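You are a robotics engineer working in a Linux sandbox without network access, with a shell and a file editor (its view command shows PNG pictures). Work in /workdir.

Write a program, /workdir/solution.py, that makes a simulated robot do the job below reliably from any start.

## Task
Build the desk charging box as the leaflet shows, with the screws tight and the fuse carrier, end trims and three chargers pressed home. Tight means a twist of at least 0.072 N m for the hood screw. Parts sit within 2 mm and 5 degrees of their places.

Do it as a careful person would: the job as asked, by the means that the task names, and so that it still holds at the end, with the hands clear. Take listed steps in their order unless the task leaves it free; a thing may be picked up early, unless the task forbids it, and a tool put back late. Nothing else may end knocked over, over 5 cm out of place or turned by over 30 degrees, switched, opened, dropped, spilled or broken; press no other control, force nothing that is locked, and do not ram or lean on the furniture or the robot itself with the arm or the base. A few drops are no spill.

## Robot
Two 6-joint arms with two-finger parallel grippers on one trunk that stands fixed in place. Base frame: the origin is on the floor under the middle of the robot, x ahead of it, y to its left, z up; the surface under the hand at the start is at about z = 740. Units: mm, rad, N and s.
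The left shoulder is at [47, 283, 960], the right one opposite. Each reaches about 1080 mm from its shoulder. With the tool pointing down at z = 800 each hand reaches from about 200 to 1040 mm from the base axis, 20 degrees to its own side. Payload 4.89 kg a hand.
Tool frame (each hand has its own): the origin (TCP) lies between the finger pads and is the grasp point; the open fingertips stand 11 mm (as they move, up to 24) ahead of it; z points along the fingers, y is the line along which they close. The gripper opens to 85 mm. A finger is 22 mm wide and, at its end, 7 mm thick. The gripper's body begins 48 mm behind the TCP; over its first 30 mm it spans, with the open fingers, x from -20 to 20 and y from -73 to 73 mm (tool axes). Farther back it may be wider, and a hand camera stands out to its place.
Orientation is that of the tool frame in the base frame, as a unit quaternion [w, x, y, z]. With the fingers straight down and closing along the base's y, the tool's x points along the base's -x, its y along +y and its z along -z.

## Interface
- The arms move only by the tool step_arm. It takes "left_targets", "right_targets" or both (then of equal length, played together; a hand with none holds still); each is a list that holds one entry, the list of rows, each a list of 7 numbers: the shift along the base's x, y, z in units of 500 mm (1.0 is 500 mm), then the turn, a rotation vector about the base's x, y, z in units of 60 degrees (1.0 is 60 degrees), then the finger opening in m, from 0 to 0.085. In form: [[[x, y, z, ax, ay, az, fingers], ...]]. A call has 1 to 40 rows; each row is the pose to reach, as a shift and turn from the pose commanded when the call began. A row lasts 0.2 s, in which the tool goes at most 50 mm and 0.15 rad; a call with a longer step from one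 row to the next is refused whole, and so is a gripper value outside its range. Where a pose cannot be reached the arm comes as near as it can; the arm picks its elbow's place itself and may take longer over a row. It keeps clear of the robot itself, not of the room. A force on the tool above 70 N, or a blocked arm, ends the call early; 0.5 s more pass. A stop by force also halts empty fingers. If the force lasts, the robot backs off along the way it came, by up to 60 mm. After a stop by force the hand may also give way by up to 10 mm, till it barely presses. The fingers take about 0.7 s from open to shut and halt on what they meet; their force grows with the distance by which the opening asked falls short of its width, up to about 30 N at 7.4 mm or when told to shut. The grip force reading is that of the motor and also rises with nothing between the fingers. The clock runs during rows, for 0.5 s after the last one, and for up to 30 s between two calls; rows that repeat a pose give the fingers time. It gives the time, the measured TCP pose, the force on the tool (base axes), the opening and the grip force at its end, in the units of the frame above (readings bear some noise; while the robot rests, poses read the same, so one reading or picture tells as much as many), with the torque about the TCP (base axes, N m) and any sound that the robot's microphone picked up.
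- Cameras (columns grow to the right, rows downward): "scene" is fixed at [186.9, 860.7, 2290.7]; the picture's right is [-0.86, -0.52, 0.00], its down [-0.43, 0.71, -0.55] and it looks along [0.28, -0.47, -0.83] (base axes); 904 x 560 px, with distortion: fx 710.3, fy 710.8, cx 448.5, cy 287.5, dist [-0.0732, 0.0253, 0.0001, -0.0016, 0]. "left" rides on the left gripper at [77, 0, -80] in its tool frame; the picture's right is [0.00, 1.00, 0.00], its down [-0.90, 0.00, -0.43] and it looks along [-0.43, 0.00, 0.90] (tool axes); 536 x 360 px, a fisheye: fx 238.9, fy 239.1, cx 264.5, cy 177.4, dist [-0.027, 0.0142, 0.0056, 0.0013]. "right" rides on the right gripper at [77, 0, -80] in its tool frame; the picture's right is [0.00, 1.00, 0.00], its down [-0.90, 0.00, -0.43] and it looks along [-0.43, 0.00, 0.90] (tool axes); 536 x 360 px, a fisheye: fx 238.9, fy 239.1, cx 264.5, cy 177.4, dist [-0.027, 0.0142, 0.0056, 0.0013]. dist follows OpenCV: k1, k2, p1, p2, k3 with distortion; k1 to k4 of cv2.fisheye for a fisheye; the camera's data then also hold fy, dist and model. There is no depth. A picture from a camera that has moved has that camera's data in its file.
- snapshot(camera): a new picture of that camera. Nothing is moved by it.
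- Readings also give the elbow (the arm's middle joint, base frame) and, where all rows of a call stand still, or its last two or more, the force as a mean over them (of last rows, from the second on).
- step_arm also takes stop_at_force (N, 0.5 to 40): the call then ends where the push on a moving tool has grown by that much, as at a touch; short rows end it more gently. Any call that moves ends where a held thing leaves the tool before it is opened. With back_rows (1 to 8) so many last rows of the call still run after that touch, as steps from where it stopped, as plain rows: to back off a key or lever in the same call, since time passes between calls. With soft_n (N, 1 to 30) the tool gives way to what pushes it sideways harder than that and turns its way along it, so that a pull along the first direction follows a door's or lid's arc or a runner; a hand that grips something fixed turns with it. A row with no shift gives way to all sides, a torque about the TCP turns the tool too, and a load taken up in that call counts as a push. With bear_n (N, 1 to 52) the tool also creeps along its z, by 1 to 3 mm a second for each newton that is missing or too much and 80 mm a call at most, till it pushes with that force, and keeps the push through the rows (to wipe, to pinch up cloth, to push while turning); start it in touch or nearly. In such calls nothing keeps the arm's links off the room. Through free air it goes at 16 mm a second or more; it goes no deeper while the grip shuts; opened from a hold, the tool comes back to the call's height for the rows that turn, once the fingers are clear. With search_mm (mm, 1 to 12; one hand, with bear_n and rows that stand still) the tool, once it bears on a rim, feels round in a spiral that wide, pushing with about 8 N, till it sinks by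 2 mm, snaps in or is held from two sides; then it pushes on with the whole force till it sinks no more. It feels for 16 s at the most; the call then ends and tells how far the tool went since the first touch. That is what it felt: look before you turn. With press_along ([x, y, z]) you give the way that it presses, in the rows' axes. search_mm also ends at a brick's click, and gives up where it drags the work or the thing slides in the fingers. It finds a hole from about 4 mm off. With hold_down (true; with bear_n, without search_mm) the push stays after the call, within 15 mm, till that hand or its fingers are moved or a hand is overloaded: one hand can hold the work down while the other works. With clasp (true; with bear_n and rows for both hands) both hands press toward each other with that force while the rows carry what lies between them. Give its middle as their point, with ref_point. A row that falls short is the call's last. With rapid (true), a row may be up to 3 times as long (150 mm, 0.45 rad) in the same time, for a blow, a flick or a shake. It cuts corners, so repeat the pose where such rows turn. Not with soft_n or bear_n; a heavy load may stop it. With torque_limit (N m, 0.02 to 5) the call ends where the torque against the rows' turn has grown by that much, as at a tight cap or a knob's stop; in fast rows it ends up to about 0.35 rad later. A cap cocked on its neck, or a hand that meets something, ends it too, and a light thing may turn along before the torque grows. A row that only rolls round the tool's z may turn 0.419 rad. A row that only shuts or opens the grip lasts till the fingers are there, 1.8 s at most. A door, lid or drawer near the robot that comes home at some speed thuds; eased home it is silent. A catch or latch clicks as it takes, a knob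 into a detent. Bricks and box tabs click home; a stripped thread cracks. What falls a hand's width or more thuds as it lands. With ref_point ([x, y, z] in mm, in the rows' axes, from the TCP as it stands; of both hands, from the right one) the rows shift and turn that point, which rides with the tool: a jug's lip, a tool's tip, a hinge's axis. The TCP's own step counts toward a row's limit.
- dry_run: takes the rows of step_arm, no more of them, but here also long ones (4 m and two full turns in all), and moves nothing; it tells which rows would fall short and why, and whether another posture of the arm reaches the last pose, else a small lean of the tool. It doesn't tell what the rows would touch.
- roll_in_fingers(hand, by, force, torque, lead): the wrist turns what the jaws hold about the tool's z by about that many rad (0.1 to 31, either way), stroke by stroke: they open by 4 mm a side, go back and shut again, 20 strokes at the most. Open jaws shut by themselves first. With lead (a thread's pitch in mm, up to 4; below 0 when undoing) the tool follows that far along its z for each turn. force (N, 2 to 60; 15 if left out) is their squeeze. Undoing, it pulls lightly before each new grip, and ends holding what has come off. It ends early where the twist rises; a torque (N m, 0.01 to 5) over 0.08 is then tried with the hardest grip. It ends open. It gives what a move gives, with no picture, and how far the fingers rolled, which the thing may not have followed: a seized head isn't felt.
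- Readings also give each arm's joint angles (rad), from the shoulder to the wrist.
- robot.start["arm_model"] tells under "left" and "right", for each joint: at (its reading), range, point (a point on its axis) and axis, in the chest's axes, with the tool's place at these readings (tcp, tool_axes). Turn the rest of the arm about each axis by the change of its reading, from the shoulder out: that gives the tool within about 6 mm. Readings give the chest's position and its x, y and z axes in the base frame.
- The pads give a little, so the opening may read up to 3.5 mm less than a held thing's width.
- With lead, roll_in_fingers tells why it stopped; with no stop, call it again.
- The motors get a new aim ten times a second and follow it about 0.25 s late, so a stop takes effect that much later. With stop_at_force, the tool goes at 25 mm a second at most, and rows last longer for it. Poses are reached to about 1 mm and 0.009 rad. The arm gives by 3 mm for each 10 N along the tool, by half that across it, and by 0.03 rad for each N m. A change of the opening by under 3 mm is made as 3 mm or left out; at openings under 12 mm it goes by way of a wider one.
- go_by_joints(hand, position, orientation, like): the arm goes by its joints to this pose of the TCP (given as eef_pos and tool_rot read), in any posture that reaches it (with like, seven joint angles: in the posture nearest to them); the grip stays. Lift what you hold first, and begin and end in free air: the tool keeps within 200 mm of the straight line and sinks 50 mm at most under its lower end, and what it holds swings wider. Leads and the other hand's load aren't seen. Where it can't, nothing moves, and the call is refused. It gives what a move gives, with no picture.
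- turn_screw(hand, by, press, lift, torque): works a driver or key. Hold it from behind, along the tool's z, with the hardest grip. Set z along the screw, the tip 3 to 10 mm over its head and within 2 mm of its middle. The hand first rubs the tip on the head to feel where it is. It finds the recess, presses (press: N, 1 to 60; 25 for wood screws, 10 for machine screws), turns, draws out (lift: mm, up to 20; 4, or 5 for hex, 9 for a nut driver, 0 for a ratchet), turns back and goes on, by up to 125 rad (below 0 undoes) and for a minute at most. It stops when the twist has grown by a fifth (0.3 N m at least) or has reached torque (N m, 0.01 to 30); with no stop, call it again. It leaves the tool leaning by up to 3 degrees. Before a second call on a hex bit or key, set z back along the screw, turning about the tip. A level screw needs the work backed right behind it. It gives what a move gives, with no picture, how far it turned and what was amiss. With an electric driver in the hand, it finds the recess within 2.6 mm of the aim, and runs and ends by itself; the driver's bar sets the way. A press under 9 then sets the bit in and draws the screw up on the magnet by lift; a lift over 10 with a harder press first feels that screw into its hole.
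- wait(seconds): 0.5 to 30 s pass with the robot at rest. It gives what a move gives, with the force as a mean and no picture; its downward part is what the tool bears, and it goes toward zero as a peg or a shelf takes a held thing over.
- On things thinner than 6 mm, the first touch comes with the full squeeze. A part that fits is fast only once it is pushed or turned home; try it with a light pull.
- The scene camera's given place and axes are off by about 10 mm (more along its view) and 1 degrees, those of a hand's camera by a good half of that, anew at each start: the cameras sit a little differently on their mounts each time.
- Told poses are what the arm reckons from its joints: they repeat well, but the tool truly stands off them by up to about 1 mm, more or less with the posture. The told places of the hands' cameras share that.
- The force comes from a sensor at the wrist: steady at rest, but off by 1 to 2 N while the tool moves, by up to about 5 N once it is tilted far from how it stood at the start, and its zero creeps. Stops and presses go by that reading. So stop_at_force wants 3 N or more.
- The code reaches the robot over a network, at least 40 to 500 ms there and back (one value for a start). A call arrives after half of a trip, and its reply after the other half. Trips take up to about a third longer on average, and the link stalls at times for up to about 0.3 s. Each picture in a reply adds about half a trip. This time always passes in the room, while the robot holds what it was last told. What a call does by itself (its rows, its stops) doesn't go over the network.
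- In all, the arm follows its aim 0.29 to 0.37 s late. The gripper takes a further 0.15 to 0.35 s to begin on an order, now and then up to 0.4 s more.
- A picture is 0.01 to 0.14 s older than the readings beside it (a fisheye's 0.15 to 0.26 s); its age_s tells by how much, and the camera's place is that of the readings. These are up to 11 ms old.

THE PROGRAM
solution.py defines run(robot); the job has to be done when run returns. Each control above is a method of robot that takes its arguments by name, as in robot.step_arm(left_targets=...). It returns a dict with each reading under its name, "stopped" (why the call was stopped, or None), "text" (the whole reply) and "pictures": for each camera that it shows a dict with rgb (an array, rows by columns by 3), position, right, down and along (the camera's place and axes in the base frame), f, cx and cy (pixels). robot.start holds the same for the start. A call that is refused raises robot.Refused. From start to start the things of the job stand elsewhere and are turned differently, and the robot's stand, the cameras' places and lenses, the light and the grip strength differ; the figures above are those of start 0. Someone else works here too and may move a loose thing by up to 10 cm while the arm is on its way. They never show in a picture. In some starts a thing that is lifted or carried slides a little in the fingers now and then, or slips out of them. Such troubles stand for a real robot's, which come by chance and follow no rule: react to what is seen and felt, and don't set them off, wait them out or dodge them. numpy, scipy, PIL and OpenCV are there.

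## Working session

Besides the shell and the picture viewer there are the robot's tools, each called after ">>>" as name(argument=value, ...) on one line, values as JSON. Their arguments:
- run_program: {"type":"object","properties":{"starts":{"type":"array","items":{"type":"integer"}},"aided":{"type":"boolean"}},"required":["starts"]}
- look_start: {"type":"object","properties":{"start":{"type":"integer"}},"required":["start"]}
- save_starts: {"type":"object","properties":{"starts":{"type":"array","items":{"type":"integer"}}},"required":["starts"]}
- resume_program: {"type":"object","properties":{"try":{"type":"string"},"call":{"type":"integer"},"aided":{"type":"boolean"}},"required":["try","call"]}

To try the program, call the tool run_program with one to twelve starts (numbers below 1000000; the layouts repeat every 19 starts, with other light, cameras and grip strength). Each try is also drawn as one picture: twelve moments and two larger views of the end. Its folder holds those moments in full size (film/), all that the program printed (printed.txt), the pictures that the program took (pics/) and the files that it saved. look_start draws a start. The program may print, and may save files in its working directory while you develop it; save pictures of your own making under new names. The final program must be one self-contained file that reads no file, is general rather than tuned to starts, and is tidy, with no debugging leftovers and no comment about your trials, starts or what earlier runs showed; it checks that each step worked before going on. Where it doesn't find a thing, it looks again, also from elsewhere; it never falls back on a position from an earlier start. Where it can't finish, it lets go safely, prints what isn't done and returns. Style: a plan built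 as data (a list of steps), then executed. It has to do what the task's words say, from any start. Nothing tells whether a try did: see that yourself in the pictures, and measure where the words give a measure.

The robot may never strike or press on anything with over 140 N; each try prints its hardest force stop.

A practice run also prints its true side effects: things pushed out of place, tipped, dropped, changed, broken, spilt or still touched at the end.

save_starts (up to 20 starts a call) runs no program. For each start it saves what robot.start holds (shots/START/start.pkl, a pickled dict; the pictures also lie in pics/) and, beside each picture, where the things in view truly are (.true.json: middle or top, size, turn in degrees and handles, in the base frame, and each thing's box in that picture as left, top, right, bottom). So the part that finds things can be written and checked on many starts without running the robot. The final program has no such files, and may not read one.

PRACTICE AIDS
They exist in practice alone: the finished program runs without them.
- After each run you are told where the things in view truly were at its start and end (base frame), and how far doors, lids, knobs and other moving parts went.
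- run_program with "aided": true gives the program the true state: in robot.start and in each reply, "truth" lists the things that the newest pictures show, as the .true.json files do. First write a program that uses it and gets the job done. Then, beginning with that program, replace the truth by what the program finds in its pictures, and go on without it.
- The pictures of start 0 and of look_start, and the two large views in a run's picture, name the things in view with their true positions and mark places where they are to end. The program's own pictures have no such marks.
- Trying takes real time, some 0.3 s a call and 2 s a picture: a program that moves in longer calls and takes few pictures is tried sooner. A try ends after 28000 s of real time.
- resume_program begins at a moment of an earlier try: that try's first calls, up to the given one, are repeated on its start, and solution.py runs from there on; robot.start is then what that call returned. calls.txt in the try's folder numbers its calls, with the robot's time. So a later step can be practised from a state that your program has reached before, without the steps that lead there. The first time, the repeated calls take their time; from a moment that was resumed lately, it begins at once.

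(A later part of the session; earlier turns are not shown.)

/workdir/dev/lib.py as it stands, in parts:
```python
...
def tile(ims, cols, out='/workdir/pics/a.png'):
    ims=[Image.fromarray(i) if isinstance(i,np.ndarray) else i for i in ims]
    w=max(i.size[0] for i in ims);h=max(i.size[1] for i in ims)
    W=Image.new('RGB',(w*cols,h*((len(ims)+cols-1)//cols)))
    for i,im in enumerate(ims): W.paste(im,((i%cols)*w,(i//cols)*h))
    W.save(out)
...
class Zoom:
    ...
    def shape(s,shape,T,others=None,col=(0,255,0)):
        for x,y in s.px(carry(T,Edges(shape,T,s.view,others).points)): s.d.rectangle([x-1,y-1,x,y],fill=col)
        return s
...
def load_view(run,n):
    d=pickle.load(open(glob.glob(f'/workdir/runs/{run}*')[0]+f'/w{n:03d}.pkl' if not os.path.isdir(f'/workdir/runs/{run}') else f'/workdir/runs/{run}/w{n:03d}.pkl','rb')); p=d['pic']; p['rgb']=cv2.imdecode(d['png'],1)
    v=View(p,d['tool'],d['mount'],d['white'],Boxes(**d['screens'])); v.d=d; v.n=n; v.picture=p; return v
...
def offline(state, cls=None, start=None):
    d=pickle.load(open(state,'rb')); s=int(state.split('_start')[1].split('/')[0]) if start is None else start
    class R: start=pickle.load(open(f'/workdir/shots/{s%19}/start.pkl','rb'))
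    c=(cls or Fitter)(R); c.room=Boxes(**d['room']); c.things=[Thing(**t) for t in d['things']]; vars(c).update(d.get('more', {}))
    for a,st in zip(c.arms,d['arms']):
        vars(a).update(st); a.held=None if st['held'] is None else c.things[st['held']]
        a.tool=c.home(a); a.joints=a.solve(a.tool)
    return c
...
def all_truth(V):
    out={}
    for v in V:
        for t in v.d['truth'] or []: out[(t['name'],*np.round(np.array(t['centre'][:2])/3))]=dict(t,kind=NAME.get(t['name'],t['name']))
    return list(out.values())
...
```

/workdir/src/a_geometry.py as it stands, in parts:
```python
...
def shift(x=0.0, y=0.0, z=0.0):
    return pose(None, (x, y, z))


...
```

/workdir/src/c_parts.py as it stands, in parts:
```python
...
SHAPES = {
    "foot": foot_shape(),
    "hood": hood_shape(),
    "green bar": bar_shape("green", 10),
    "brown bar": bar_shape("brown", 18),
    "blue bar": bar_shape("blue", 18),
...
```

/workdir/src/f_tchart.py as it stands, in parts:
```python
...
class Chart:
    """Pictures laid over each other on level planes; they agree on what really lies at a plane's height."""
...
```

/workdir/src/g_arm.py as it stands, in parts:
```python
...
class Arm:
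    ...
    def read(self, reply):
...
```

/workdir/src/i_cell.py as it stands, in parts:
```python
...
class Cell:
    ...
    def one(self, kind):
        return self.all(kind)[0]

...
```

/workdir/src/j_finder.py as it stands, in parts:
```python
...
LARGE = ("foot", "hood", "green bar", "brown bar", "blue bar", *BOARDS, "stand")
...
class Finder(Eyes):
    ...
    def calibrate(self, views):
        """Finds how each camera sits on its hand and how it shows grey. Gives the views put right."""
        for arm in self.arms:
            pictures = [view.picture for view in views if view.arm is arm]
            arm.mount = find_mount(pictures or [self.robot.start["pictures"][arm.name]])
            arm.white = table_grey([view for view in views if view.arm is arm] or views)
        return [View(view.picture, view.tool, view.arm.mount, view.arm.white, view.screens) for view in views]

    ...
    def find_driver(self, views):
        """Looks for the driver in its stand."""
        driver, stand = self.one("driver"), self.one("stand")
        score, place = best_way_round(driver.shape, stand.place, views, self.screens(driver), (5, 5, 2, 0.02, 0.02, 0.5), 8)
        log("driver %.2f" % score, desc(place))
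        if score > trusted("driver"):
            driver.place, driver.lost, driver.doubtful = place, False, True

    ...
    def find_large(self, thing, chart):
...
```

```bash
cd /workdir; cat src/a_geometry.py src/b_shape.py src/c_parts.py
```

```text
"""Builds the desk charging box with two arms and their hand cameras.

Lengths are in mm, forces in N, and poses are 4 x 4 matrices in the base frame unless a name says otherwise.
"""
import collections
import contextlib
import functools
import itertools
from dataclasses import dataclass, field

import cv2
import numpy as np
from scipy import ndimage
from scipy.spatial.transform import Rotation

TABLE = 740.0
BOARD = 752.0
X, Y, Z = np.eye(3)


class Trouble(Exception):
    """A step did not work out."""


class NoWay(Trouble):
    """An arm has no clear way to its goal."""


# ---------------------------------------------------------------- geometry

def unit(v):
    v = np.asarray(v, float)
    return v / (np.linalg.norm(v, axis=-1, keepdims=True) + 1e-12)


def pose(rotation=None, position=(0, 0, 0)):
    result = np.eye(4)
    if rotation is not None:
        result[:3, :3] = rotation
    result[:3, 3] = position
    return result


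def shift(x=0.0, y=0.0, z=0.0):
    return pose(None, (x, y, z))


def turn(axis, degrees):
    return pose(Rotation.from_rotvec(unit(axis) * np.radians(degrees)).as_matrix())


def inverse(frame):
    return pose(frame[:3, :3].T, -frame[:3, :3].T @ frame[:3, 3])


def carry(frame, points):
    return np.asarray(points, float) @ frame[:3, :3].T + frame[:3, 3]


def moved(frame, offset):
    return pose(frame[:3, :3], frame[:3, 3] + offset)


def twist(six):
    return pose(Rotation.from_rotvec(six[3:6]).as_matrix(), six[:3])


def rotation_vector(frame):
    return Rotation.from_matrix(frame[:3, :3]).as_rotvec()


def gap(a, b):
    """Distance in mm and angle in degrees between two poses."""
    relative = inverse(a) @ b
    return np.linalg.norm(relative[:3, 3]), np.degrees(np.linalg.norm(rotation_vector(relative)))


def between(a, b, share):
    swing = Rotation.from_rotvec(share * rotation_vector(b @ inverse(a))).as_matrix()
    return pose(swing @ a[:3, :3], a[:3, 3] + share * (b[:3, 3] - a[:3, 3]))


def about(pivot, motion):
    """A motion given in the pivot's frame, as a motion in the base frame."""
    return pivot @ motion @ inverse(pivot)


def heading(frame):
    return np.degrees(np.arctan2(frame[1, 0], frame[0, 0]))


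def tilt(frame):
    return np.degrees(np.arccos(np.clip(frame[2, 2], -1, 1)))


def flat(x, y, z, degrees):
    return shift(x, y, z) @ turn(Z, degrees)


def grid(*axes):
    return np.stack(np.meshgrid(*axes, indexing="ij"), -1)


DOWN = turn(Y, 180)


class Boxes:
    """A set of oriented boxes, used for lines of sight and for clearance."""

    def __init__(self, centres=(), axes=(), halves=()):
        self.centres = np.reshape(centres, (-1, 3)).astype(float)
        self.axes = np.reshape(axes, (-1, 3, 3)).astype(float)
        self.halves = np.reshape(halves, (-1, 3)).astype(float)

    @classmethod
    def spanning(cls, spans):
        spans = np.array([span[:6] for span in spans], float).reshape(-1, 3, 2)
        return cls(spans.mean(2), np.tile(np.eye(3), (len(spans), 1, 1)), abs(spans[..., 1] - spans[..., 0]) / 2)

    @classmethod
    def union(cls, sets):
        sets = [cls(), *sets]
        return cls(*(np.concatenate([getattr(s, name) for s in sets]) for name in ("centres", "axes", "halves")))

    def __len__(self):
        return len(self.centres)

    def at(self, frame):
        return Boxes(carry(frame, self.centres), frame[:3, :3] @ self.axes, self.halves)

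    def grown(self, margin):
        return Boxes(self.centres, self.axes, self.halves + margin)

    def only(self, chosen):
        return Boxes(self.centres[chosen], self.axes[chosen], self.halves[chosen])

    def corners(self):
        signs = np.array(list(itertools.product((-1, 1), repeat=3)))
        return self.centres[:, None] + np.einsum("bij,bkj->bki", self.axes, signs * self.halves[:, None])

    def bottom(self):
        return (self.centres[:, 2] - (abs(self.axes[:, 2]) * self.halves).sum(1)).min()

    def top(self):
        return self.corners()[..., 2].max()

    def distances(self, points):
        """Signed distance of each point from each box."""
        local = abs(np.einsum("pbi,bij->pbj", np.reshape(points, (-1, 1, 3)) - self.centres, self.axes)) - self.halves
        return np.linalg.norm(np.maximum(local, 0), axis=2) + np.minimum(local.max(2), 0)

    def hide(self, eye, points):
        """Tells for each point whether a box lies between it and the eye."""
        hidden = np.zeros(len(points), bool)
        if not len(self) or not len(points):
            return hidden
        rays = (points - eye).astype(np.float32)
        directions = unit(rays)
        toward = self.centres - eye
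        reach, radius = np.linalg.norm(toward, axis=1), np.linalg.norm(self.halves, axis=1)
        grazing = np.where(reach > radius, np.sqrt(np.maximum(reach ** 2 - radius ** 2, 0)), -np.inf)
        ray, box = np.nonzero(directions @ toward.T >= grazing)
        start = -np.einsum("bi,bij->bj", toward, self.axes)[box]
        step = np.einsum("ni,nij->nj", rays[ray], self.axes[box])
        step = 1 / np.where(abs(step) < 1e-9, 1e-9, step)
        middle, width = -start * step, self.halves[box] * abs(step)
        enter, leave = (middle - width).max(1), (middle + width).min(1)
        hidden[ray[(enter < leave) & (enter < 1) & (leave > 0)]] = True
        return hidden

    def clearance(self, other, enough=30.0):
        """A lower bound on the distance to the other boxes (negative where they overlap), from separating axes."""
        if not len(self) or not len(other):
            return enough
        near = other.distances(self.centres) - np.linalg.norm(self.halves, axis=1)[:, None] < enough
        i, j = np.nonzero(near)
        if not len(i):
            return enough
        a, b = self.axes[i].transpose(0, 2, 1), other.axes[j].transpose(0, 2, 1)
        crossed = np.cross(a[:, :, None], b[:, None]).reshape(-1, 9, 3)
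        length = np.linalg.norm(crossed, axis=2, keepdims=True)
        crossed = np.where(length > 0.05, crossed / np.maximum(length, 0.05), a[:, :1])
        normals = np.concatenate([a, b, crossed], 1)
        apart = abs(normals @ (other.centres[j] - self.centres[i])[..., None])
        apart -= abs(normals @ self.axes[i]) @ self.halves[i][..., None]
        apart -= abs(normals @ other.axes[j]) @ other.halves[j][..., None]
        return min(enough, apart[..., 0].max(1).min())


class Shape:
    """A part's look: coloured boxes, patches painted on them and round holes in faces that look up.

    A box is (x0, x1, y0, y1, z0, z1, colour), followed by the radius of its edges if these are rounded.
    """

    def __init__(self, solids, paints=(), rings=(), twins=(), spacing=1.5, bulk=None):
        self.recipe = solids, paints, rings
        self.boxes = Boxes.spanning(solids)
        corners = self.boxes.corners().reshape(-1, 3)
        self.low, self.high = corners.min(0), corners.max(0)
        self.middle, self.radius = (self.low + self.high) / 2, np.linalg.norm(self.high - self.low) / 2
        self.bulk = self.boxes if bulk is None else Boxes.spanning(bulk)
        self.twins = [np.eye(4), *twins]
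        self.spacing = spacing
        self.colours = sorted({item[6] for item in (*solids, *paints)})
        self.items = [(np.sort(np.reshape(item[:6], (3, 2))), 1 + self.colours.index(item[6]), index >= len(solids))
                      for index, item in enumerate((*solids, *paints))]
        self._trace_edges(rings)
        self._round_edges([solid for solid in solids if len(solid) > 7])
        self._cover_faces(rings)

    @classmethod
    def joined(cls, members):
        """One shape from several, each given with its offset."""
        solids, paints, rings = [], [], []
        for shape, offset in members:
            for pile, items in zip((solids, paints), shape.recipe):
                pile += [(*(np.array(item[:6]) + np.repeat(offset, 2)), *item[6:]) for item in items]
            rings += [(*np.add(ring[:3], offset), ring[3]) for ring in shape.recipe[2]]
        return cls(solids, paints, rings, spacing=2.5)

    def _label(self, points):
        labels = np.zeros(points.shape[:-1], int)
        for span, colour, is_paint in self.items:
            inside = ((points > span[:, 0]) & (points < span[:, 1])).all(-1)
            labels[inside & (labels > 0) if is_paint else inside] = colour
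        return labels

    @staticmethod
    def _steps(span, spacing):
        count = max(1, round((span[1] - span[0]) / spacing))
        return span[0] + (np.arange(count) + 0.5) * (span[1] - span[0]) / count

    def _trace_edges(self, rings):
        points, alongs, outs, marks = [], [], [], []
        for axis in range(3):
            u, v = np.eye(3)[(axis + 1) % 3], np.eye(3)[(axis + 2) % 3]
            around = np.array([u + v, v - u, -u - v, u - v])
            found = np.concatenate([
                grid(*[self._steps(span[k], self.spacing) if k == axis else span[k] for k in range(3)]).reshape(-1, 3)
                for span, _, _ in self.items])
            cell = np.where(np.arange(3) == axis, self.spacing, 0.01)
            found = found[np.unique(np.round(found / cell), axis=0, return_index=True)[1]]
            labels = self._label(found[:, None] + 0.05 * around)
            filled = (labels > 0).sum(1)
            mixed = labels.max(1) != np.where(labels > 0, labels, 99).min(1)
            real = (filled % 2 == 1) | ((filled == 2) & mixed)
            points.append(found[real])
            alongs.append(np.tile(np.eye(3)[axis], (real.sum(), 1)))
            outs.append(unit((labels[real] == 0) @ around))
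            marks.append(np.where(mixed, 2.0, np.where(filled == 3, 0.4, 1.0))[real])
        for x, y, z, radius in rings:
            angle = np.linspace(0, 2 * np.pi, 14, endpoint=False)
            spoke = np.stack([np.cos(angle), np.sin(angle), 0 * angle], 1)
            points.append((x, y, z) + radius * spoke)
            alongs.append(np.cross(Z, spoke))
            outs.append(np.tile(Z, (len(angle), 1)))
            marks.append(np.ones(len(angle)))
        self.points, self.alongs, self.outs, self.marks = map(np.concatenate, (points, alongs, outs, marks))

    def _round_edges(self, solids):
        self.radii = np.zeros(len(self.points))
        for solid in solids:
            box, radius = Boxes.spanning([solid]), solid[7]
            depth = box.halves[0] - abs(self.points - box.centres[0])
            on_edge = ((abs(depth) < 0.01).sum(1) == 2) & (depth > -0.01).all(1)
            self.radii[on_edge] = radius
            self.marks[on_edge & (depth.max(1) < radius)] = 0

    def _cover_faces(self, rings):
        points, normals = [], []
        for (span, _, _), axis, side in itertools.product(self.items, range(3), range(2)):
            found = grid(*[span[k, side:side + 1] if k == axis else self._steps(span[k], 2.5 * self.spacing)
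                           for k in range(3)]).reshape(-1, 3)
            points.append(found)
            normals.append(np.tile(np.eye(3)[axis] * (2 * side - 1), (len(found), 1)))
        points, normals = np.concatenate(points), np.concatenate(normals)
        labels = self._label(points - 0.05 * normals)
        bare = (labels > 0) & (self._label(points + 0.05 * normals) == 0)
        for x, y, z, radius in rings:
            bare &= np.linalg.norm(points - (x, y, z), axis=1) > radius + 1
        self.skin, self.normals, self.tints = points[bare], normals[bare], labels[bare] - 1

    def apart(self, a, b):
        """How far two poses of this shape are apart, as far as can be told."""
        return min((gap(a @ twin, b) for twin in self.twins), key=lambda pair: pair[0] + pair[1])


def finger_reach(opening):
    """How far the fingertips stand ahead of the TCP."""
    return np.sqrt(57.5 ** 2 - (opening / 2 - 5.7) ** 2) - 33.0


def finger_boxes(opening):
    inner, tip = opening / 2, finger_reach(opening)
    spans = []
    for side in (-1, 1):
        spans += [(-11, 11, side * inner, side * (inner + 7.5), tip - 37.5, tip),
                  (-7.5, 7.5, side * (inner + 7.5), side * (inner + 13.6), tip - 42, tip - 8),
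                  (-19.5, 19.5, side * inner, side * (inner + 15), tip - 62, tip - 39),
                  (-13.5, 13.5, side * (inner + 15), side * (inner + 32), tip - 62, tip - 44)]
    return Boxes.spanning(spans)


def gripper_boxes(opening):
    width = max(opening / 2 + 32, 56)
    return Boxes.union([finger_boxes(opening),
                        Boxes.spanning([(-20, 20, -width, width, -90, -48), (-38, 38, -45, 45, -160, -74)])])


def hand_boxes(opening):
    return Boxes.union([gripper_boxes(opening), Boxes.spanning([(38, 96, -20, 20, -116, -72)])])


# ---------------------------------------------------------------- the parts

HALF_TURN = turn(Z, 180)
BAYS = (-70, -18, 34, 86, 138)
POSTS = (-160, 178)
FUSE_BAY = -118.5
FLOOR = 8.0
LANES = {"green": 0.0, "brown": -12.5, "blue": 12.5}
SIDES = (-1, 1)


def patch(x0, x1, y0, y1, z, colour):
    return x0, x1, y0, y1, z - 0.3, z, colour


def foot_shape():
    solids = [(-196, 196, -34, 34, 0, 8, "black", 2), (-195.5, -174.5, -17, 17, 8, 32.5, "black")]
    solids += [(-143, 166, side * 23.7, side * 25, 8, 14.7, "black") for side in SIDES]
    solids += [(x - 1.75, x + 1.75, -23.7, 23.7, 8, 14.7, "black") for x in (-141, -96, 164)]
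    solids += [(x + 24.25, x + 27.75, side * near, side * far, 8, 14.7, "black")
               for x in BAYS[:4] for side in SIDES for near, far in ((3.5, 9), (16, 23.7))]
    solids += [(x - 7.8, x + 7.8, -22.8, 22.8, 8, 44, "black") for x in POSTS]
    return Shape(solids, [patch(14, 54, y - 2.2, y + 2.2, 8, colour) for colour, y in LANES.items()],
                 [(x, 15 * side, 44, 2.7) for x in POSTS for side in SIDES], spacing=2.5,
                 bulk=[*solids[:7], *[(x + 24.25, x + 27.75, -23.7, 23.7, 8, 14.7) for x in BAYS[:4]], *solids[-2:]])


def hood_shape():
    ribs = [-182, -135.5, -119.5, *[x - 9 + 21 * side for x in BAYS for side in SIDES], 182]
    solids = [(x0, x1, -21, 21, 36, 39, "grey") for x0, x1 in zip(ribs[::2], ribs[1::2])]
    for side in SIDES:
        solids += [(-182, 182, side * 26.5, side * 29, 0, 39, "grey"), (-182, 182, side * 21, side * 26.5, 36, 39, "grey"),
                   (side * 179.5, side * 182, -26.5, 26.5, 0, 36, "grey"),
                   (-135.5, -119.5, side * 14.8, side * 21, 36, 39, "grey"),
                   (side * 166, side * 172, -3, 3, 39, 46, "grey", 2.9)]
    return Shape(solids, rings=[(169 * a, 15 * b, 39, 2.8) for a in SIDES for b in SIDES], spacing=2.5,
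                 bulk=[(-182, 182, -29, 29, 0, 39), *[solid for solid in solids if len(solid) > 7]])


def module_shape(colour, extras=(), holes=(), twins=()):
    solids = [(-22.4, 22.4, -22.4, 22.4, 20, 36, colour), (-19.7, 19.7, -19.7, 19.7, 36, 41, colour), *extras]
    solids += [(-22.4, 22.4, side * 19.1, side * 22.4, 0, 20, colour) for side in SIDES]
    return Shape(solids, [patch(*hole, 41, "hole") for hole in holes], twins=twins)


def bar_shape(colour, height):
    return Shape([(-126.5, 126.5, -2.5, 2.5, 0, height, colour)], [patch(-122, 122, -1.4, 1.4, height, "copper")],
                 twins=[HALF_TURN], spacing=3)


def board_shape(half_x, half_y, fixtures=(), twins=()):
    return Shape([(-half_x, half_x, -half_y, half_y, 0, 12, "wood"), *fixtures], twins=twins, spacing=4)


PINS = ((-2.4, 2.4, 7, 15.8), (7.45, 14.75, -12.2, -7.4), (-14.75, -7.45, -12.2, -7.4))
SHAPES = {
    "foot": foot_shape(),
    "hood": hood_shape(),
    "green bar": bar_shape("green", 10),
    "brown bar": bar_shape("brown", 18),
    "blue bar": bar_shape("blue", 18),
    "fuse block": Shape([(-19, 19, -22.5, 22.5, 0, 26, "orange")], [patch(-6.5, 6.5, -13.5, 13.5, 26, "hole")],
                        [(13 * side, y, 26, 2.6) for side in SIDES for y in (-13, 0, 13)], [HALF_TURN]),
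    "fuse carrier": Shape([(-6, 6, -13, 13, 1.3, 28.7, "red"), (-4.7, 4.7, -11.7, 11.7, 0, 1.3, "red")],
                          [(6 * a, 5.7 * a, 4.9 * b, 11.1 * b, 2.5, 10, "steel") for a in SIDES for b in SIDES],
                          twins=[HALF_TURN], spacing=1),
    "switch": module_shape("black", [(-8, 8, -13, 13, 41, 45, "red")], twins=[HALF_TURN]),
    "socket": module_shape("white", holes=PINS),
    "usb": module_shape("blue", holes=[(2.8 * side, 15.1 * side, -2.6, 2.6) for side in SIDES], twins=[HALF_TURN]),
    "trim": Shape([(-11, 11, -28, 28, 0, 12, "black", 1.2)], twins=[HALF_TURN]),
    "charger": Shape([(-21.5, 21.5, -22, 22, 20, 48, "white", 4),
                      *[(x0 + 0.4, x1 - 0.4, y0 + 0.4, y1 - 0.4, 0 if y0 > 0 else 3, 20, "brass") for x0, x1, y0, y1 in PINS]],
                     [patch(-6.4, 6.4, -14, -8.8, 48, "blue")]),
    "screw": Shape([(-2.1, 2.1, -2.1, 2.1, 0, 12, "brass", 2.05), (-4.3, 4.3, -4.3, 4.3, 12, 16, "brass", 4.25)],
                   rings=[(0, 0, 14, 4.3)], spacing=1),
    "driver": Shape([(-20.9, 20.9, -20.9, 20.9, 117.2, 225.7, "blue", 6.2), (-14, 14, -14, 14, 100, 117.2, "black", 13.9),
                     (-31, -14, -4, 4, 104, 112, "red"), (14, 21, -4, 4, 104, 112, "green"),
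                     (-3, 3, -3, 3, 14, 92, "steel", 2.95)],
                    [*[(-13, 13, 20.9 * side, 20.6 * side, 131, 195.2, "black") for side in SIDES],
                     patch(-5.1, 5.1, -1.2, 1.2, 225.7, "white"), patch(-1.2, 1.2, -5.1, 5.1, 225.7, "white")], spacing=2,
                    bulk=[(-21, 21, -21, 21, 117, 226), (-31, 21, -14, 14, 92, 117), (-3, 3, -3, 3, 5, 92)]),
    "stand": Shape([(-35, 35, -52.5, 52.5, 0, 70, "wood")], rings=[(0, 0, 70, 4)], twins=[HALF_TURN], spacing=2),
    "module board": board_shape(134.5, 99.5, twins=[HALF_TURN]),
    "bar board": board_shape(99, 194.5, [(x + 3.5 * side, x + 7.5 * side, y - 5, y + 5, 12, 28, "wood")
                                       for x in (-82, -46, -10) for y in (-90, 90) for side in SIDES]),
    "tray": board_shape(99.2, 104.5, [(-86, -62, -33, 92, 12, 20, "wood"),
                                  *[(46, 81, y + 17 * side, y + 21 * side, 12, 34, "wood") for y in (-68, 0, 68) for side in SIDES]]),
    "leaflet": Shape([(0, 5, -210, 210, 4, 303, "white")], spacing=4, bulk=[(-2, 60, -213, 213, 0, 308)]),
}
TRIM_OVER = shift(z=12) @ turn(Y, 180)  # a trim looks the same either way up
COUNTS = {"socket": 3, "trim": 2, "charger": 3, "screw": 4}
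LEAFLET_LEAN = 30.0
BOARDS = ("bar board", "module board", "tray")
PARTS = [kind for kind in SHAPES if kind not in ("foot", "driver", "stand", "leaflet", *BOARDS)]
```

```bash
cd /workdir; cat src/f_tchart.py; cat src/j_eyes.py; cat dev/lib.py
```

```text
# ---------------------------------------------------------------- finding things in wide pictures

def table_grey(views):
    """The colour in which one camera shows the table."""
    points = grid(np.arange(500, 950, 8), np.arange(-520, 520, 8), [TABLE]).reshape(-1, 3)
    colours = np.concatenate([sample(view.image, view.project(points[view.sees(points)])) for view in views]) + 1
    tints = np.diff(np.log(colours))
    plain = (abs(tints).max(1) < 0.22) & (colours.mean(1) > 0.6 * np.median(colours.mean(1)))
    for within in (0.1, 0.05):
        plain &= abs(tints - np.median(tints[plain], axis=0)).max(1) < within
    return np.median(colours[plain], axis=0) - 1


def edge_field(image):
    """For each pixel a complex number: how clear the edge is there, at twice the angle of its normal."""
    image = cv2.GaussianBlur(image, (0, 0), 0.7)
    first, second = np.gradient(image, axis=(0, 1))
    field = ((first + 1j * second) ** 2).sum(2) / (1.5 + 0.015 * image.mean(2)) ** 2
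    return field / (abs(field) + 4)


def pigment(view, colour):
    """From 0 to 1, how much each pixel looks like a piece of a part of this colour."""
    scale = view.lens.focal[0] / (view.eye[2] - TABLE)
    if colour == "brass":
        return yellow_spots(view, (0, 0), view.lens.size, scale)
    colours = cv2.GaussianBlur(view.image, (0, 0), 0.6) / view.white
    if colour != "white":
        return likeness(colours, colour)
    light, pale = colours.mean(2), likeness(colours, "white")
    table = cv2.blur(light * pale, (91, 91)) / (cv2.blur(pale, (91, 91)) + 1e-3)
    plain = cv2.erode(np.maximum(pale, likeness(colours, "black")), np.ones((7, 7)))
    lines = cv2.blur(abs(edge_field(view.image)).astype(np.float32) ** 4 * plain, (9, 9))
    marked = pale * np.clip(4 * lines + np.clip(5 * (light / (table + 1e-3) - 1.06), 0, 0.8), 0, 1)
    disc = cv2.getStructuringElement(cv2.MORPH_ELLIPSE, (2 * int(9 * scale) + 1,) * 2)
    return cv2.morphologyEx(cv2.morphologyEx(marked, cv2.MORPH_CLOSE, disc[2:-2, 2:-2]), cv2.MORPH_OPEN, disc)


class Chart:
    """Pictures laid over each other on level planes; they agree on what really lies at a plane's height."""

    def __init__(self, views, frame, xs, ys, cell=3.0):
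        self.views, self.cell = views, cell
        self.frame = flat(*frame[:2, 3], 0, heading(frame))
        self.plane = carry(self.frame, grid(np.arange(*xs, cell), np.arange(*ys, cell), [0])[:, :, 0]).astype(np.float32)
        self.rays = [view.rays(grid(*[np.arange(0.5, size, 2) for size in view.lens.size]).transpose(1, 0, 2))
                     for view in views]
        self.pigments = {}
        self.cover(Boxes())

    def cover(self, boxes):
        """Leaves out the pixels that show the robot or these boxes."""
        self.open = [view.sees(view.eye + 2000 * rays.reshape(-1, 3), Boxes.union([view.screens.grown(2), boxes]))
                     .reshape(rays.shape[:2]).astype(np.float32) for view, rays in zip(self.views, self.rays)]

    def blend(self, height, values, doubt=0.15):
        """The mean of values(view, pixels) over the views, for each cell at this height."""
        points, total, count = self.plane + np.float32((0, 0, height)), 0.0, doubt
        for view, shown in zip(self.views, self.open):
            pixels, toward = view.project(points), view.eye - points
            weight = sample(shown, pixels / 2) * view.lens.covers(pixels)
            weight *= np.minimum(1.5, 350 ** 2 * toward[..., 2] / np.linalg.norm(toward, axis=2) ** 3)
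            total, count = total + weight * values(view, pixels), count + weight
        return total / count

    def tint(self, height, colour, doubt=0.15):
        if colour not in self.pigments:
            self.pigments[colour] = {view: pigment(view, colour).astype(np.float32) for view in self.views}
        return self.blend(height, lambda view, pixels: sample(self.pigments[colour][view], pixels), doubt).astype(np.float32)

    def scan(self, shape, rest, allowed=1.0):
        """Slides and turns a large shape, resting in this way, over the chart. Gives the score and pose of the best match."""
        shape = Shape(shape.recipe[0], twins=shape.twins[1:], spacing=shape.spacing)
        skin, points, alongs = carry(rest, shape.skin), carry(rest, shape.points), shape.alongs @ rest[:3, :3].T
        up = shape.normals @ rest[2, :3] > 0.9
        heights, counts = np.unique(skin[up, 2].round(), return_counts=True)
        height = heights[counts.argmax()]
        up &= abs(skin[:, 2] - height) < 1
        rim = (abs(points[:, 2] - height) < 1) & (abs(alongs[:, 2]) < 0.1) & (shape.marks > 0.5)
        colour = np.bincount(shape.tints[up]).argmax()
        tint = self.tint(height, shape.colours[colour])
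        lines = self.blend(height, lambda view, pixels: edge_field(sample(view.image, pixels)))
        maps = [cv2.GaussianBlur(layer.astype(np.float32), (0, 0), 0.8) for layer in (lines.real, lines.imag)]
        half, best = int(np.hypot(*points[:, :2].T).max() / self.cell) + 2, (-1.0, None)

        def matched(image, where, weights):
            kernel = np.zeros((2 * half + 1,) * 2, np.float32)
            np.add.at(kernel, tuple((np.round(where[:, :2] / self.cell).astype(int) + half).T), weights / len(where))
            return cv2.filter2D(image, -1, kernel, borderType=cv2.BORDER_CONSTANT)

        for yaw in np.arange(0, 360 / len(shape.twins), min(6.0, 400 / shape.radius)):
            spin = turn(Z, yaw)
            across = -(carry(spin, alongs[rim]) @ (1, 1j, 0)) ** 2
            score = sum(matched(image, carry(spin, points[rim]), part) for image, part in zip(maps, (across.real, across.imag)))
            score *= matched(tint, carry(spin, skin[up & (shape.tints == colour)]), 1.0) * allowed
            if score.max() > best[0]:
                best = score.max(), flat(*self.plane.reshape(-1, 3)[score.argmax()], heading(self.frame) + yaw) @ rest
        return best

    def blob(self, colour, size, heights, tried):
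        """The likeliest point, away from the tried ones, for something of this colour and size; None if there is none."""
        votes = np.array([cv2.GaussianBlur(self.tint(height, colour, 0.6), (0, 0), size / 4 / self.cell) for height in heights])
        best = votes.max(0)
        for point in tried:
            best[np.linalg.norm(self.plane[..., :2] - point[:2], axis=2) < 0.7 * size + 4] = 0
        log("  blob", colour, "%.2f" % best.max(), self.plane.reshape(-1, 3)[best.argmax()][:2].round())
        return self.plane.reshape(-1, 3)[best.argmax()].astype(float) if best.max() > 0.12 else None

    def crease(self, axis):
        """Where along this axis of the chart a dark line runs across it at the table's height, or None."""
        light = self.blend(TABLE, lambda view, pixels: sample(view.image, pixels).mean(2) / view.white.mean(), 1e-6)
        beside = np.minimum(np.roll(light, 4, axis), np.roll(light, -4, axis))
        seen = np.minimum(light, beside) > 0.1
        depth = np.clip((beside - light) / (beside + 0.05), 0, 0.1) * seen
        depth = (depth.sum(1 - axis) / (seen.sum(1 - axis) + 60))[4:-4]
        line = np.take(self.plane, depth.argmax() + 4, axis)[0]
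        return carry(inverse(self.frame), line)[axis] if depth.max() > 0.02 else None


# ---------------------------------------------------------------- measuring things

ON_TABLE = (5, 5, 0.1, 0.0005, 0.0005, 0.05)


def trusted(kind):
    """The support from which a thing counts as seen."""
    return 0.7 if kind == "screw" else 0.4


@functools.cache
def assembly(members):
    return Shape.joined([(SHAPES[kind], offset) for kind, offset in members])


def ways_round(shape, place, count):
    """So many ways to turn a shape on its spot."""
    pivot = shift(*carry(place, shape.middle * (0, 0, 1)))
    return [about(pivot, turn(Z, 360 * k / count)) @ place for k in range(count)]


def best_way_round(shape, place, views, others, slack, count):
    ways = [refine(shape, way, views, others, slack) for way in ways_round(shape, place, count)]
    return max(((support(shape, way, views, others), way) for way in ways), key=lambda pair: pair[0])


def at_rest(shape, score, place, views, others):
    """Lays a shape that is nearly level quite flat, if the views show it about as well that way."""
    up = place[:3, abs(place[2, :3]).argmax()]
    up = up * np.sign(up[2])
    if up[2] < np.cos(0.14):
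        return score, place
    level = about(shift(*carry(place, shape.middle)), pose(Rotation.from_rotvec(np.cross(up, Z)).as_matrix())) @ place
    sinks = [ground - shape.bulk.at(level).bottom() for ground in (TABLE, BOARD)]
    trials = [(moved(level, sink * Z), LYING) for sink in sinks if abs(sink) < 1.6] + [(level, (5, 5, 5, 1e-4, 1e-4, 0.5))]
    for trial, slack in trials:
        trial = refine(shape, trial, views, others, slack, reaches=(3, 2, 1.5))
        if support(shape, trial, views, others) > 0.92 * score:
            return support(shape, trial, views, others), trial
    return score, place


def if_better(shape, score, place, views, others):
    """Lets a long shape rise and lean, if the views show it clearly better that way."""
    pivot = place @ shift(*shape.middle)
    moves = displacements(pivot, [0], steps(6, 2), steps(6, 2), Y, np.degrees(steps(9, 3) / shape.radius))
    free = at_rest(shape, *hunt(shape, place, views, others, moves, (5, 5, 5, 0.05, 0.05, 0.05)), views, others)
    return free if free[0] > 1.2 * score else (score, place)


def nudges(place, reach, step=1.5, degrees=2):
    return displacements(shift(*place[:3, 3]), steps(reach, step), steps(reach, step), [0], Z, steps(degrees, 2))


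class Eyes(Cell):
    """Measures things from close by."""

    def fitted(self):
        return [thing for thing in self.things if thing.seat is not None]

    def box_shape(self):
        members = [(thing.kind, tuple(thing.seat[:3, 3])) for thing in self.fitted() if thing.kind != "screw"]
        return assembly((("foot", (0, 0, 0)), *members))

    def place_box(self, place):
        self.one("foot").place = place
        for thing in self.fitted():
            thing.place = place @ thing.seat

    def measure_box(self, views, others=None):
        """Fits the foot and all that is on it to the views. Tells whether they show it about where it was."""
        foot = self.one("foot")
        along = np.clip(carry(inverse(foot.place), np.mean([view.tool[:3, 3] for view in views], axis=0))[0], -140, 140)
        others = Boxes.union([others or Boxes(), self.screens(foot, *self.fitted())])
        score, place = hunt(self.box_shape(), foot.place, views, others, nudges(foot.place @ shift(along), 9), ON_TABLE)
        log("  box %.2f" % score, rel(foot.place, place))
        if score > trusted("foot"):
            self.place_box(place)
        return score > trusted("foot")

    def see_box(self, views, others=None):
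        if not self.measure_box(views, others):
            self.one("foot").doubtful = True
            raise Trouble("the box does not show where it was")

    def adjust(self, thing, views, others, slack, reach=6.0):
        """Support and pose of a thing that lies within a few mm of where it is thought to be."""
        if thing.kind == "screw":
            return fit_screw(thing.place, glints(thing.centre, 14, views, others), slack, blurs=(2, 1.2, 0.5, 0.1))
        moves = displacements(shift(*thing.centre), *[steps(min(reach, 2 * free), 1.5) for free in slack[:3]])
        return hunt(thing.shape, thing.place, views, others, moves, slack, loyalty=1.25)

    def recognise(self, kind, point, views, others):
        """Support and pose of a small part near a point, in whatever attitude."""
        if kind == "screw":
            return search_screw(point, views, others)
        found = search(SHAPES[kind], point, views, others)
        centre = carry(found[1], SHAPES[kind].middle)
        if np.linalg.norm(centre - point) > 7:
            found = max(found, search(SHAPES[kind], centre, views, others), key=lambda pair: pair[0])
        score, place = at_rest(SHAPES[kind], *found, views, others)
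        return score, place @ TRIM_OVER if kind == "trim" and tilt(place) > 95 else place

    def close_views(self, thing, arm=None):
        if thing.shape.radius < 80:
            return self.look_round(thing.centre, 2, 125 if thing.kind == "screw" else 115 + 1.1 * thing.shape.radius, arm)
        if thing.kind == "driver":
            return self.look_round(carry(thing.place, 130 * Z), 2, 230, arm)
        ends = [carry(thing.place, thing.shape.middle + side * 0.5 * thing.shape.high[0] * X) for side in SIDES]
        views, nearest = [], arm or self.watchers(thing.centre)[0]
        along = np.linspace(-1.2, 1.2, 9)[:, None] * thing.place[:3, 0]
        avoid = Z + along
        for end in sorted(ends, key=lambda end: np.linalg.norm(end - nearest.tool[:3, 3])):
            views.append(self.look(end, 190, end + avoid, arm))
            avoid = np.r_[avoid, unit(views[-1].eye - end) + along]
        return views

    def examine(self, thing):
        """Finds out exactly how a thing lies. Tells whether it is still there."""
        views, others, shape = self.close_views(thing), self.screens(thing), thing.shape
        if thing.kind == "foot":
            thing.doubtful = not self.measure_box(views)
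            return not thing.doubtful
        if thing.kind == "screw":
            score, place = self.recognise("screw", thing.centre, views, others)
        elif shape.radius < 50:
            kept = hunt(shape, thing.place, views, others, nudges(shift(*thing.centre), 9), FREE)
            score, place = max(self.recognise(thing.kind, thing.centre, views, others), at_rest(shape, *kept, views, others),
                               key=lambda pair: pair[0])
            if thing.kind == "trim" and place[:3, 2] @ thing.place[:3, 2] < -0.7:
                place = place @ TRIM_OVER
        else:
            place = hunt(shape, thing.place, views, others, nudges(shift(*thing.centre), 9), LYING)[1]
            score, place = best_way_round(shape, place, views, others, LYING, 2 // len(shape.twins))
            if score < 0.5:
                score, place = if_better(shape, score, place, views, others)
        log("examine", thing.kind, "%.2f" % score, desc(place))
        if score > trusted(thing.kind):
            thing.place, thing.doubtful = place, False
        return score > trusted(thing.kind)

    def confirm(self, thing, view):
        """Checks from the hand that is about to take a thing that it is still there."""
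        others, slack = self.screens(thing), (2, 2, 0.5, 0.01, 0.01, 0.05)
        if thing.kind.endswith("bar"):
            place = refine(thing.shape, thing.place, [view], others, (0.05, 2, 0.05, 1e-3, 1e-3, 0.02), thing.place, (3, 2, 1.5))
            score = support(thing.shape, place, [view], others)
        else:
            score, place = self.adjust(thing, [view], others, slack)
        log("  confirm %.2f" % score, rel(thing.place, place))
        if score < trusted(thing.kind) * 0.85 ** (1 + self.troubles):
            thing.doubtful = True
            raise Trouble(f"the {thing.kind} does not show where it was")
        thing.place = place
"""loads src/*.py into one namespace, plus offline helpers"""
import glob, pickle, os, json, time
for _f in sorted(glob.glob('/workdir/src/*.py')):
    exec(compile(open(_f).read(), _f, 'exec'))
log=print
def rel(A, B):
    r = inverse(A) @ B; return '%s %s' % (r[:3, 3].round(2), np.degrees(rotation_vector(r)).round(1))
from PIL import Image, ImageDraw
np.set_printoptions(suppress=True, linewidth=170, precision=2)
def tile(ims, cols, out='/workdir/pics/a.png'):
    ims=[Image.fromarray(i) if isinstance(i,np.ndarray) else i for i in ims]
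    w=max(i.size[0] for i in ims);h=max(i.size[1] for i in ims)
    W=Image.new('RGB',(w*cols,h*((len(ims)+cols-1)//cols)))
    for i,im in enumerate(ims): W.paste(im,((i%cols)*w,(i//cols)*h))
    W.save(out)
def q2R(q): return Rotation.from_quat([q[1], q[2], q[3], q[0]]).as_matrix()
def table_white(pics):
    px=np.concatenate([p['rgb'][20:200:3,90:440:3].reshape(-1,3) for p in pics]).astype(float)
    ch=px/px.sum(1,keepdims=True).clip(1); ok=(abs(ch-1/3).max(1)<0.06)&(px.mean(1)>70)
    return np.median(px[ok],0)
def old_views(run):
    V=[pickle.load(open(f,'rb')) for f in sorted(glob.glob(f'/workdir/runs/{run}/v*.pkl'))]
    out=[None]*len(V)
    for h in ('left','right'):
        ids=[i for i,v in enumerate(V) if v['cam']==h]
        if not ids: continue
        m=find_mount([V[i]['pic'] for i in ids[:4]]); w=table_white([V[i]['pic'] for i in ids])
        for i in ids:
            p=V[i]['pic']; R=Rotation.from_matrix(np.column_stack([p['right'],p['down'],p['along']])).as_matrix()@MOUNT[:3,:3].T
            T=pose(R,V[i]['p']); out[i]=View(p,T,m,w,gripper_boxes(85).grown(1).at(T)); out[i].truth=V[i]['truth']; out[i].hand=h
    return out
class Zoom:
    def __init__(s, view, P, half, size=420, gain=1, gamma=1, up=None):
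        w=unit(np.asarray(P,float)-view.eye); r=unit(np.cross(w,up if up is not None else (Z if abs(w[2])<.97 else X))); u=np.cross(r,w)
        s.view=view; s.P=np.asarray(P,float); s.r=r; s.u=u; s.w=w; s.k=size/2/half; s.size=size
        t=(np.arange(size)+.5-size/2)/s.k; G=s.P+t[None,:,None]*r-t[:,None,None]*u; uv=view.project(G).astype(np.float32)
        im=cv2.remap(view.image,uv[...,0],uv[...,1],cv2.INTER_CUBIC)
        s.im=Image.fromarray((255*np.clip(im*gain/255,0,1)**gamma).astype(np.uint8)); s.d=ImageDraw.Draw(s.im)
    def px(s,Q):
        d=np.asarray(Q,float)-s.view.eye; q=s.view.eye+d*((s.P-s.view.eye)@s.w/(d@s.w))[...,None]-s.P
        return np.stack([q@s.r,-q@s.u],-1)*s.k+s.size/2
    def shape(s,shape,T,others=None,col=(0,255,0)):
        for x,y in s.px(carry(T,Edges(shape,T,s.view,others).points)): s.d.rectangle([x-1,y-1,x,y],fill=col)
        return s
    def text(s,t): s.d.text((3,3),str(t),fill=(255,255,0)); return s
def ortho(view,T,xr,yr,k=8,gain=1,gamma=1,step=5,label=''):
    xs=np.arange(xr[0],xr[1],1/k)+.5/k; ys=np.arange(yr[1],yr[0],-1/k)-.5/k
    G=carry(T,np.stack(np.broadcast_arrays(xs[None],ys[:,None],0.),-1)); uv=view.project(G).astype(np.float32)
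    im=Image.fromarray((255*np.clip(cv2.remap(view.image,uv[...,0],uv[...,1],cv2.INTER_CUBIC)*gain/255,0,1)**gamma).astype(np.uint8)); d=ImageDraw.Draw(im,'RGBA')
    for x in np.arange(np.ceil(xr[0]/step)*step,xr[1],step): u=(x-xr[0])*k; d.line([(u,0),(u,len(ys))],fill=(255,255,0,45)); d.text((u+1,0),'%g'%x,fill=(255,255,0,255))
    for y in np.arange(np.ceil(yr[0]/step)*step,yr[1],step): v=(yr[1]-y)*k; d.line([(0,v),(len(xs),v)],fill=(255,255,0,45)); d.text((0,v+1),'%g'%y,fill=(255,255,0,255))
    d.text((30,12),label,fill=(0,255,255,255)); return im
def desc(T): return 'p %s yaw %.1f tilt %.1f'%(T[:3,3].round(1),heading(T),tilt(T))
def load_view(run,n):
    d=pickle.load(open(glob.glob(f'/workdir/runs/{run}*')[0]+f'/w{n:03d}.pkl' if not os.path.isdir(f'/workdir/runs/{run}') else f'/workdir/runs/{run}/w{n:03d}.pkl','rb')); p=d['pic']; p['rgb']=cv2.imdecode(d['png'],1)
    v=View(p,d['tool'],d['mount'],d['white'],Boxes(**d['screens'])); v.d=d; v.n=n; v.picture=p; return v
def load_views(run):
    r=run if os.path.isdir(f'/workdir/runs/{run}') else os.path.basename(glob.glob(f'/workdir/runs/{run}*')[0])
    return [load_view(r,n) for n in range(len(glob.glob(f'/workdir/runs/{r}/w*.pkl')))]
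def offline(state, cls=None, start=None):
    d=pickle.load(open(state,'rb')); s=int(state.split('_start')[1].split('/')[0]) if start is None else start
    class R: start=pickle.load(open(f'/workdir/shots/{s%19}/start.pkl','rb'))
    c=(cls or Fitter)(R); c.room=Boxes(**d['room']); c.things=[Thing(**t) for t in d['things']]; vars(c).update(d.get('more', {}))
    for a,st in zip(c.arms,d['arms']):
        vars(a).update(st); a.held=None if st['held'] is None else c.things[st['held']]
        a.tool=c.home(a); a.joints=a.solve(a.tool)
    return c
def draw_screw(z,T,col=(0,255,0)):
    n=z.size; yy,xx=np.mgrid[:n,:n]; m=np.zeros((n,n),np.uint8)
    for b,(x,y) in zip(BEADS,z.px(carry(T,BEADS[:,:3]))): m|=((xx-x)**2+(yy-y)**2<(b[3]*z.k)**2)
    for cnt in cv2.findContours(m,cv2.RETR_LIST,cv2.CHAIN_APPROX_NONE)[0]:
        for x,y in cnt[::3,0]: z.d.point((int(x),int(y)),fill=col)
    return z
NAME={'charging box foot':'foot','green busbar':'green bar','brown busbar':'brown bar','blue busbar':'blue bar','fuse block':'fuse block','switch module':'switch','socket module':'socket','usb module':'usb','window hood':'hood','fuse carrier':'fuse carrier','hood screw':'screw','end trim':'trim','cube charger':'charger'}
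def all_truth(V):
    out={}
    for v in V:
        for t in v.d['truth'] or []: out[(t['name'],*np.round(np.array(t['centre'][:2])/3))]=dict(t,kind=NAME.get(t['name'],t['name']))
    return list(out.values())
def survey_views(run):
    V=load_views(run); out=[]
    for h in ('right','left'):
        W=[v for v in V if v.d['hand']==h]; m=find_mount([v.picture for v in W[:4]])
        N=[View(v.picture,v.tool,m,(1,1,1),v.screens) for v in W]; w=table_grey(N[:4])
        for n,v in zip(N,W): n.white=w.astype(np.float32); n.d=v.d; n.n=v.n; n.picture=v.picture
        out+=N
    return sorted(out,key=lambda v:v.n)
```

```bash
cd /workdir; cat > dev/t9.py <<'E'
"""t9.py RUN : large things offline vs truth"""
import sys; exec(open('/workdir/dev/lib.py').read())
r=sys.argv[1]
log=lambda *a: print(*a) if a[0]=='large' else None
V=[load_view(r,n) for n in range(8)]
T=all_truth(V)
for t in T:
    if any(w in t['name'] for w in ('board','stand','tray','driver','holder','rack')): print({k:v for k,v in t.items() if k not in('box','handles')})
c=offline(sorted(glob.glob(f'/workdir/runs/{r}/state_*.pkl'))[0],Builder); c.surveyed=False
for t in c.things: t.lost=True
for v in V: v.arm=c.left if v.d['hand']=='left' else c.right
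V=c.calibrate(V); ch=Chart(V,shift(),(380,1150),(-700,720)); t0=time.time()
for k in LARGE: c.find_large(c.one(k),ch)
c.find_driver(V)
tile([Zoom(v,c.one('stand').centre,150,360).shape(SHAPES['stand'],c.one('stand').place).im for v in V[:4]],2)
E
python3 dev/t9.py 034_start58; grep -a "^.\{0,12\}large\|driver 0" runs/034_start58/log.txt | cut -c1-150 | head -30
```

```text
large foot 0.69 p [598.9 -14.1 740. ] yaw -92.5 tilt 0.0
large hood 0.72 p [832.  -15.4 752. ] yaw -90.2 tilt 0.0
large green bar 0.66 p [696.6 -15.2 762. ] yaw 89.9 tilt 0.0
large brown bar 0.61 p [732.6 -15.2 762. ] yaw 89.9 tilt 0.0
large blue bar 0.56 p [768.5 -15.3 762. ] yaw 90.0 tilt 0.0
large bar board 0.63 p [777.8 -15.1 740. ] yaw -0.2 tilt 0.0
large module board 0.49 p [692.4 326.7 740. ] yaw 1.0 tilt 0.0
large tray 0.40 p [ 663.3 -359.9  740. ] yaw 0.1 tilt 0.0
large stand 0.39 p [ 844.4 -360.6  740. ] yaw -179.0 tilt 0.0
[19 37s] large bar board 0.43 [777.8 -14.9 740. ] y-0.2 t0.0
[19 43s] large module board 0.50 [692.5 327.1 740. ] y1.0 t0.0
[19 50s] large tray 0.29 [ 645.1 -359.8  740. ] y-180.0 t0.0
[19 54s] large stand 0.71 [ 848.2 -362.8  740. ] y175.3 t0.0
[19 68s] large foot 0.69 [598.9 -14.1 740. ] y-92.5 t0.0
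[19 92s] large hood 0.75 [832.  -15.4 752. ] y-90.2 t0.0
[19 107s] large green bar 0.66 [696.5 -15.2 762. ] y90.1 t0.0
[19 126s] large brown bar 0.61 [732.5 -15.3 762. ] y89.9 t0.0
[19 143s] large blue bar 0.56 [768.5 -15.3 762. ] y89.9 t0.0
[19 147s] driver 0.62 [ 848.7 -363.4  740.2] y-4.7 t0.5
```

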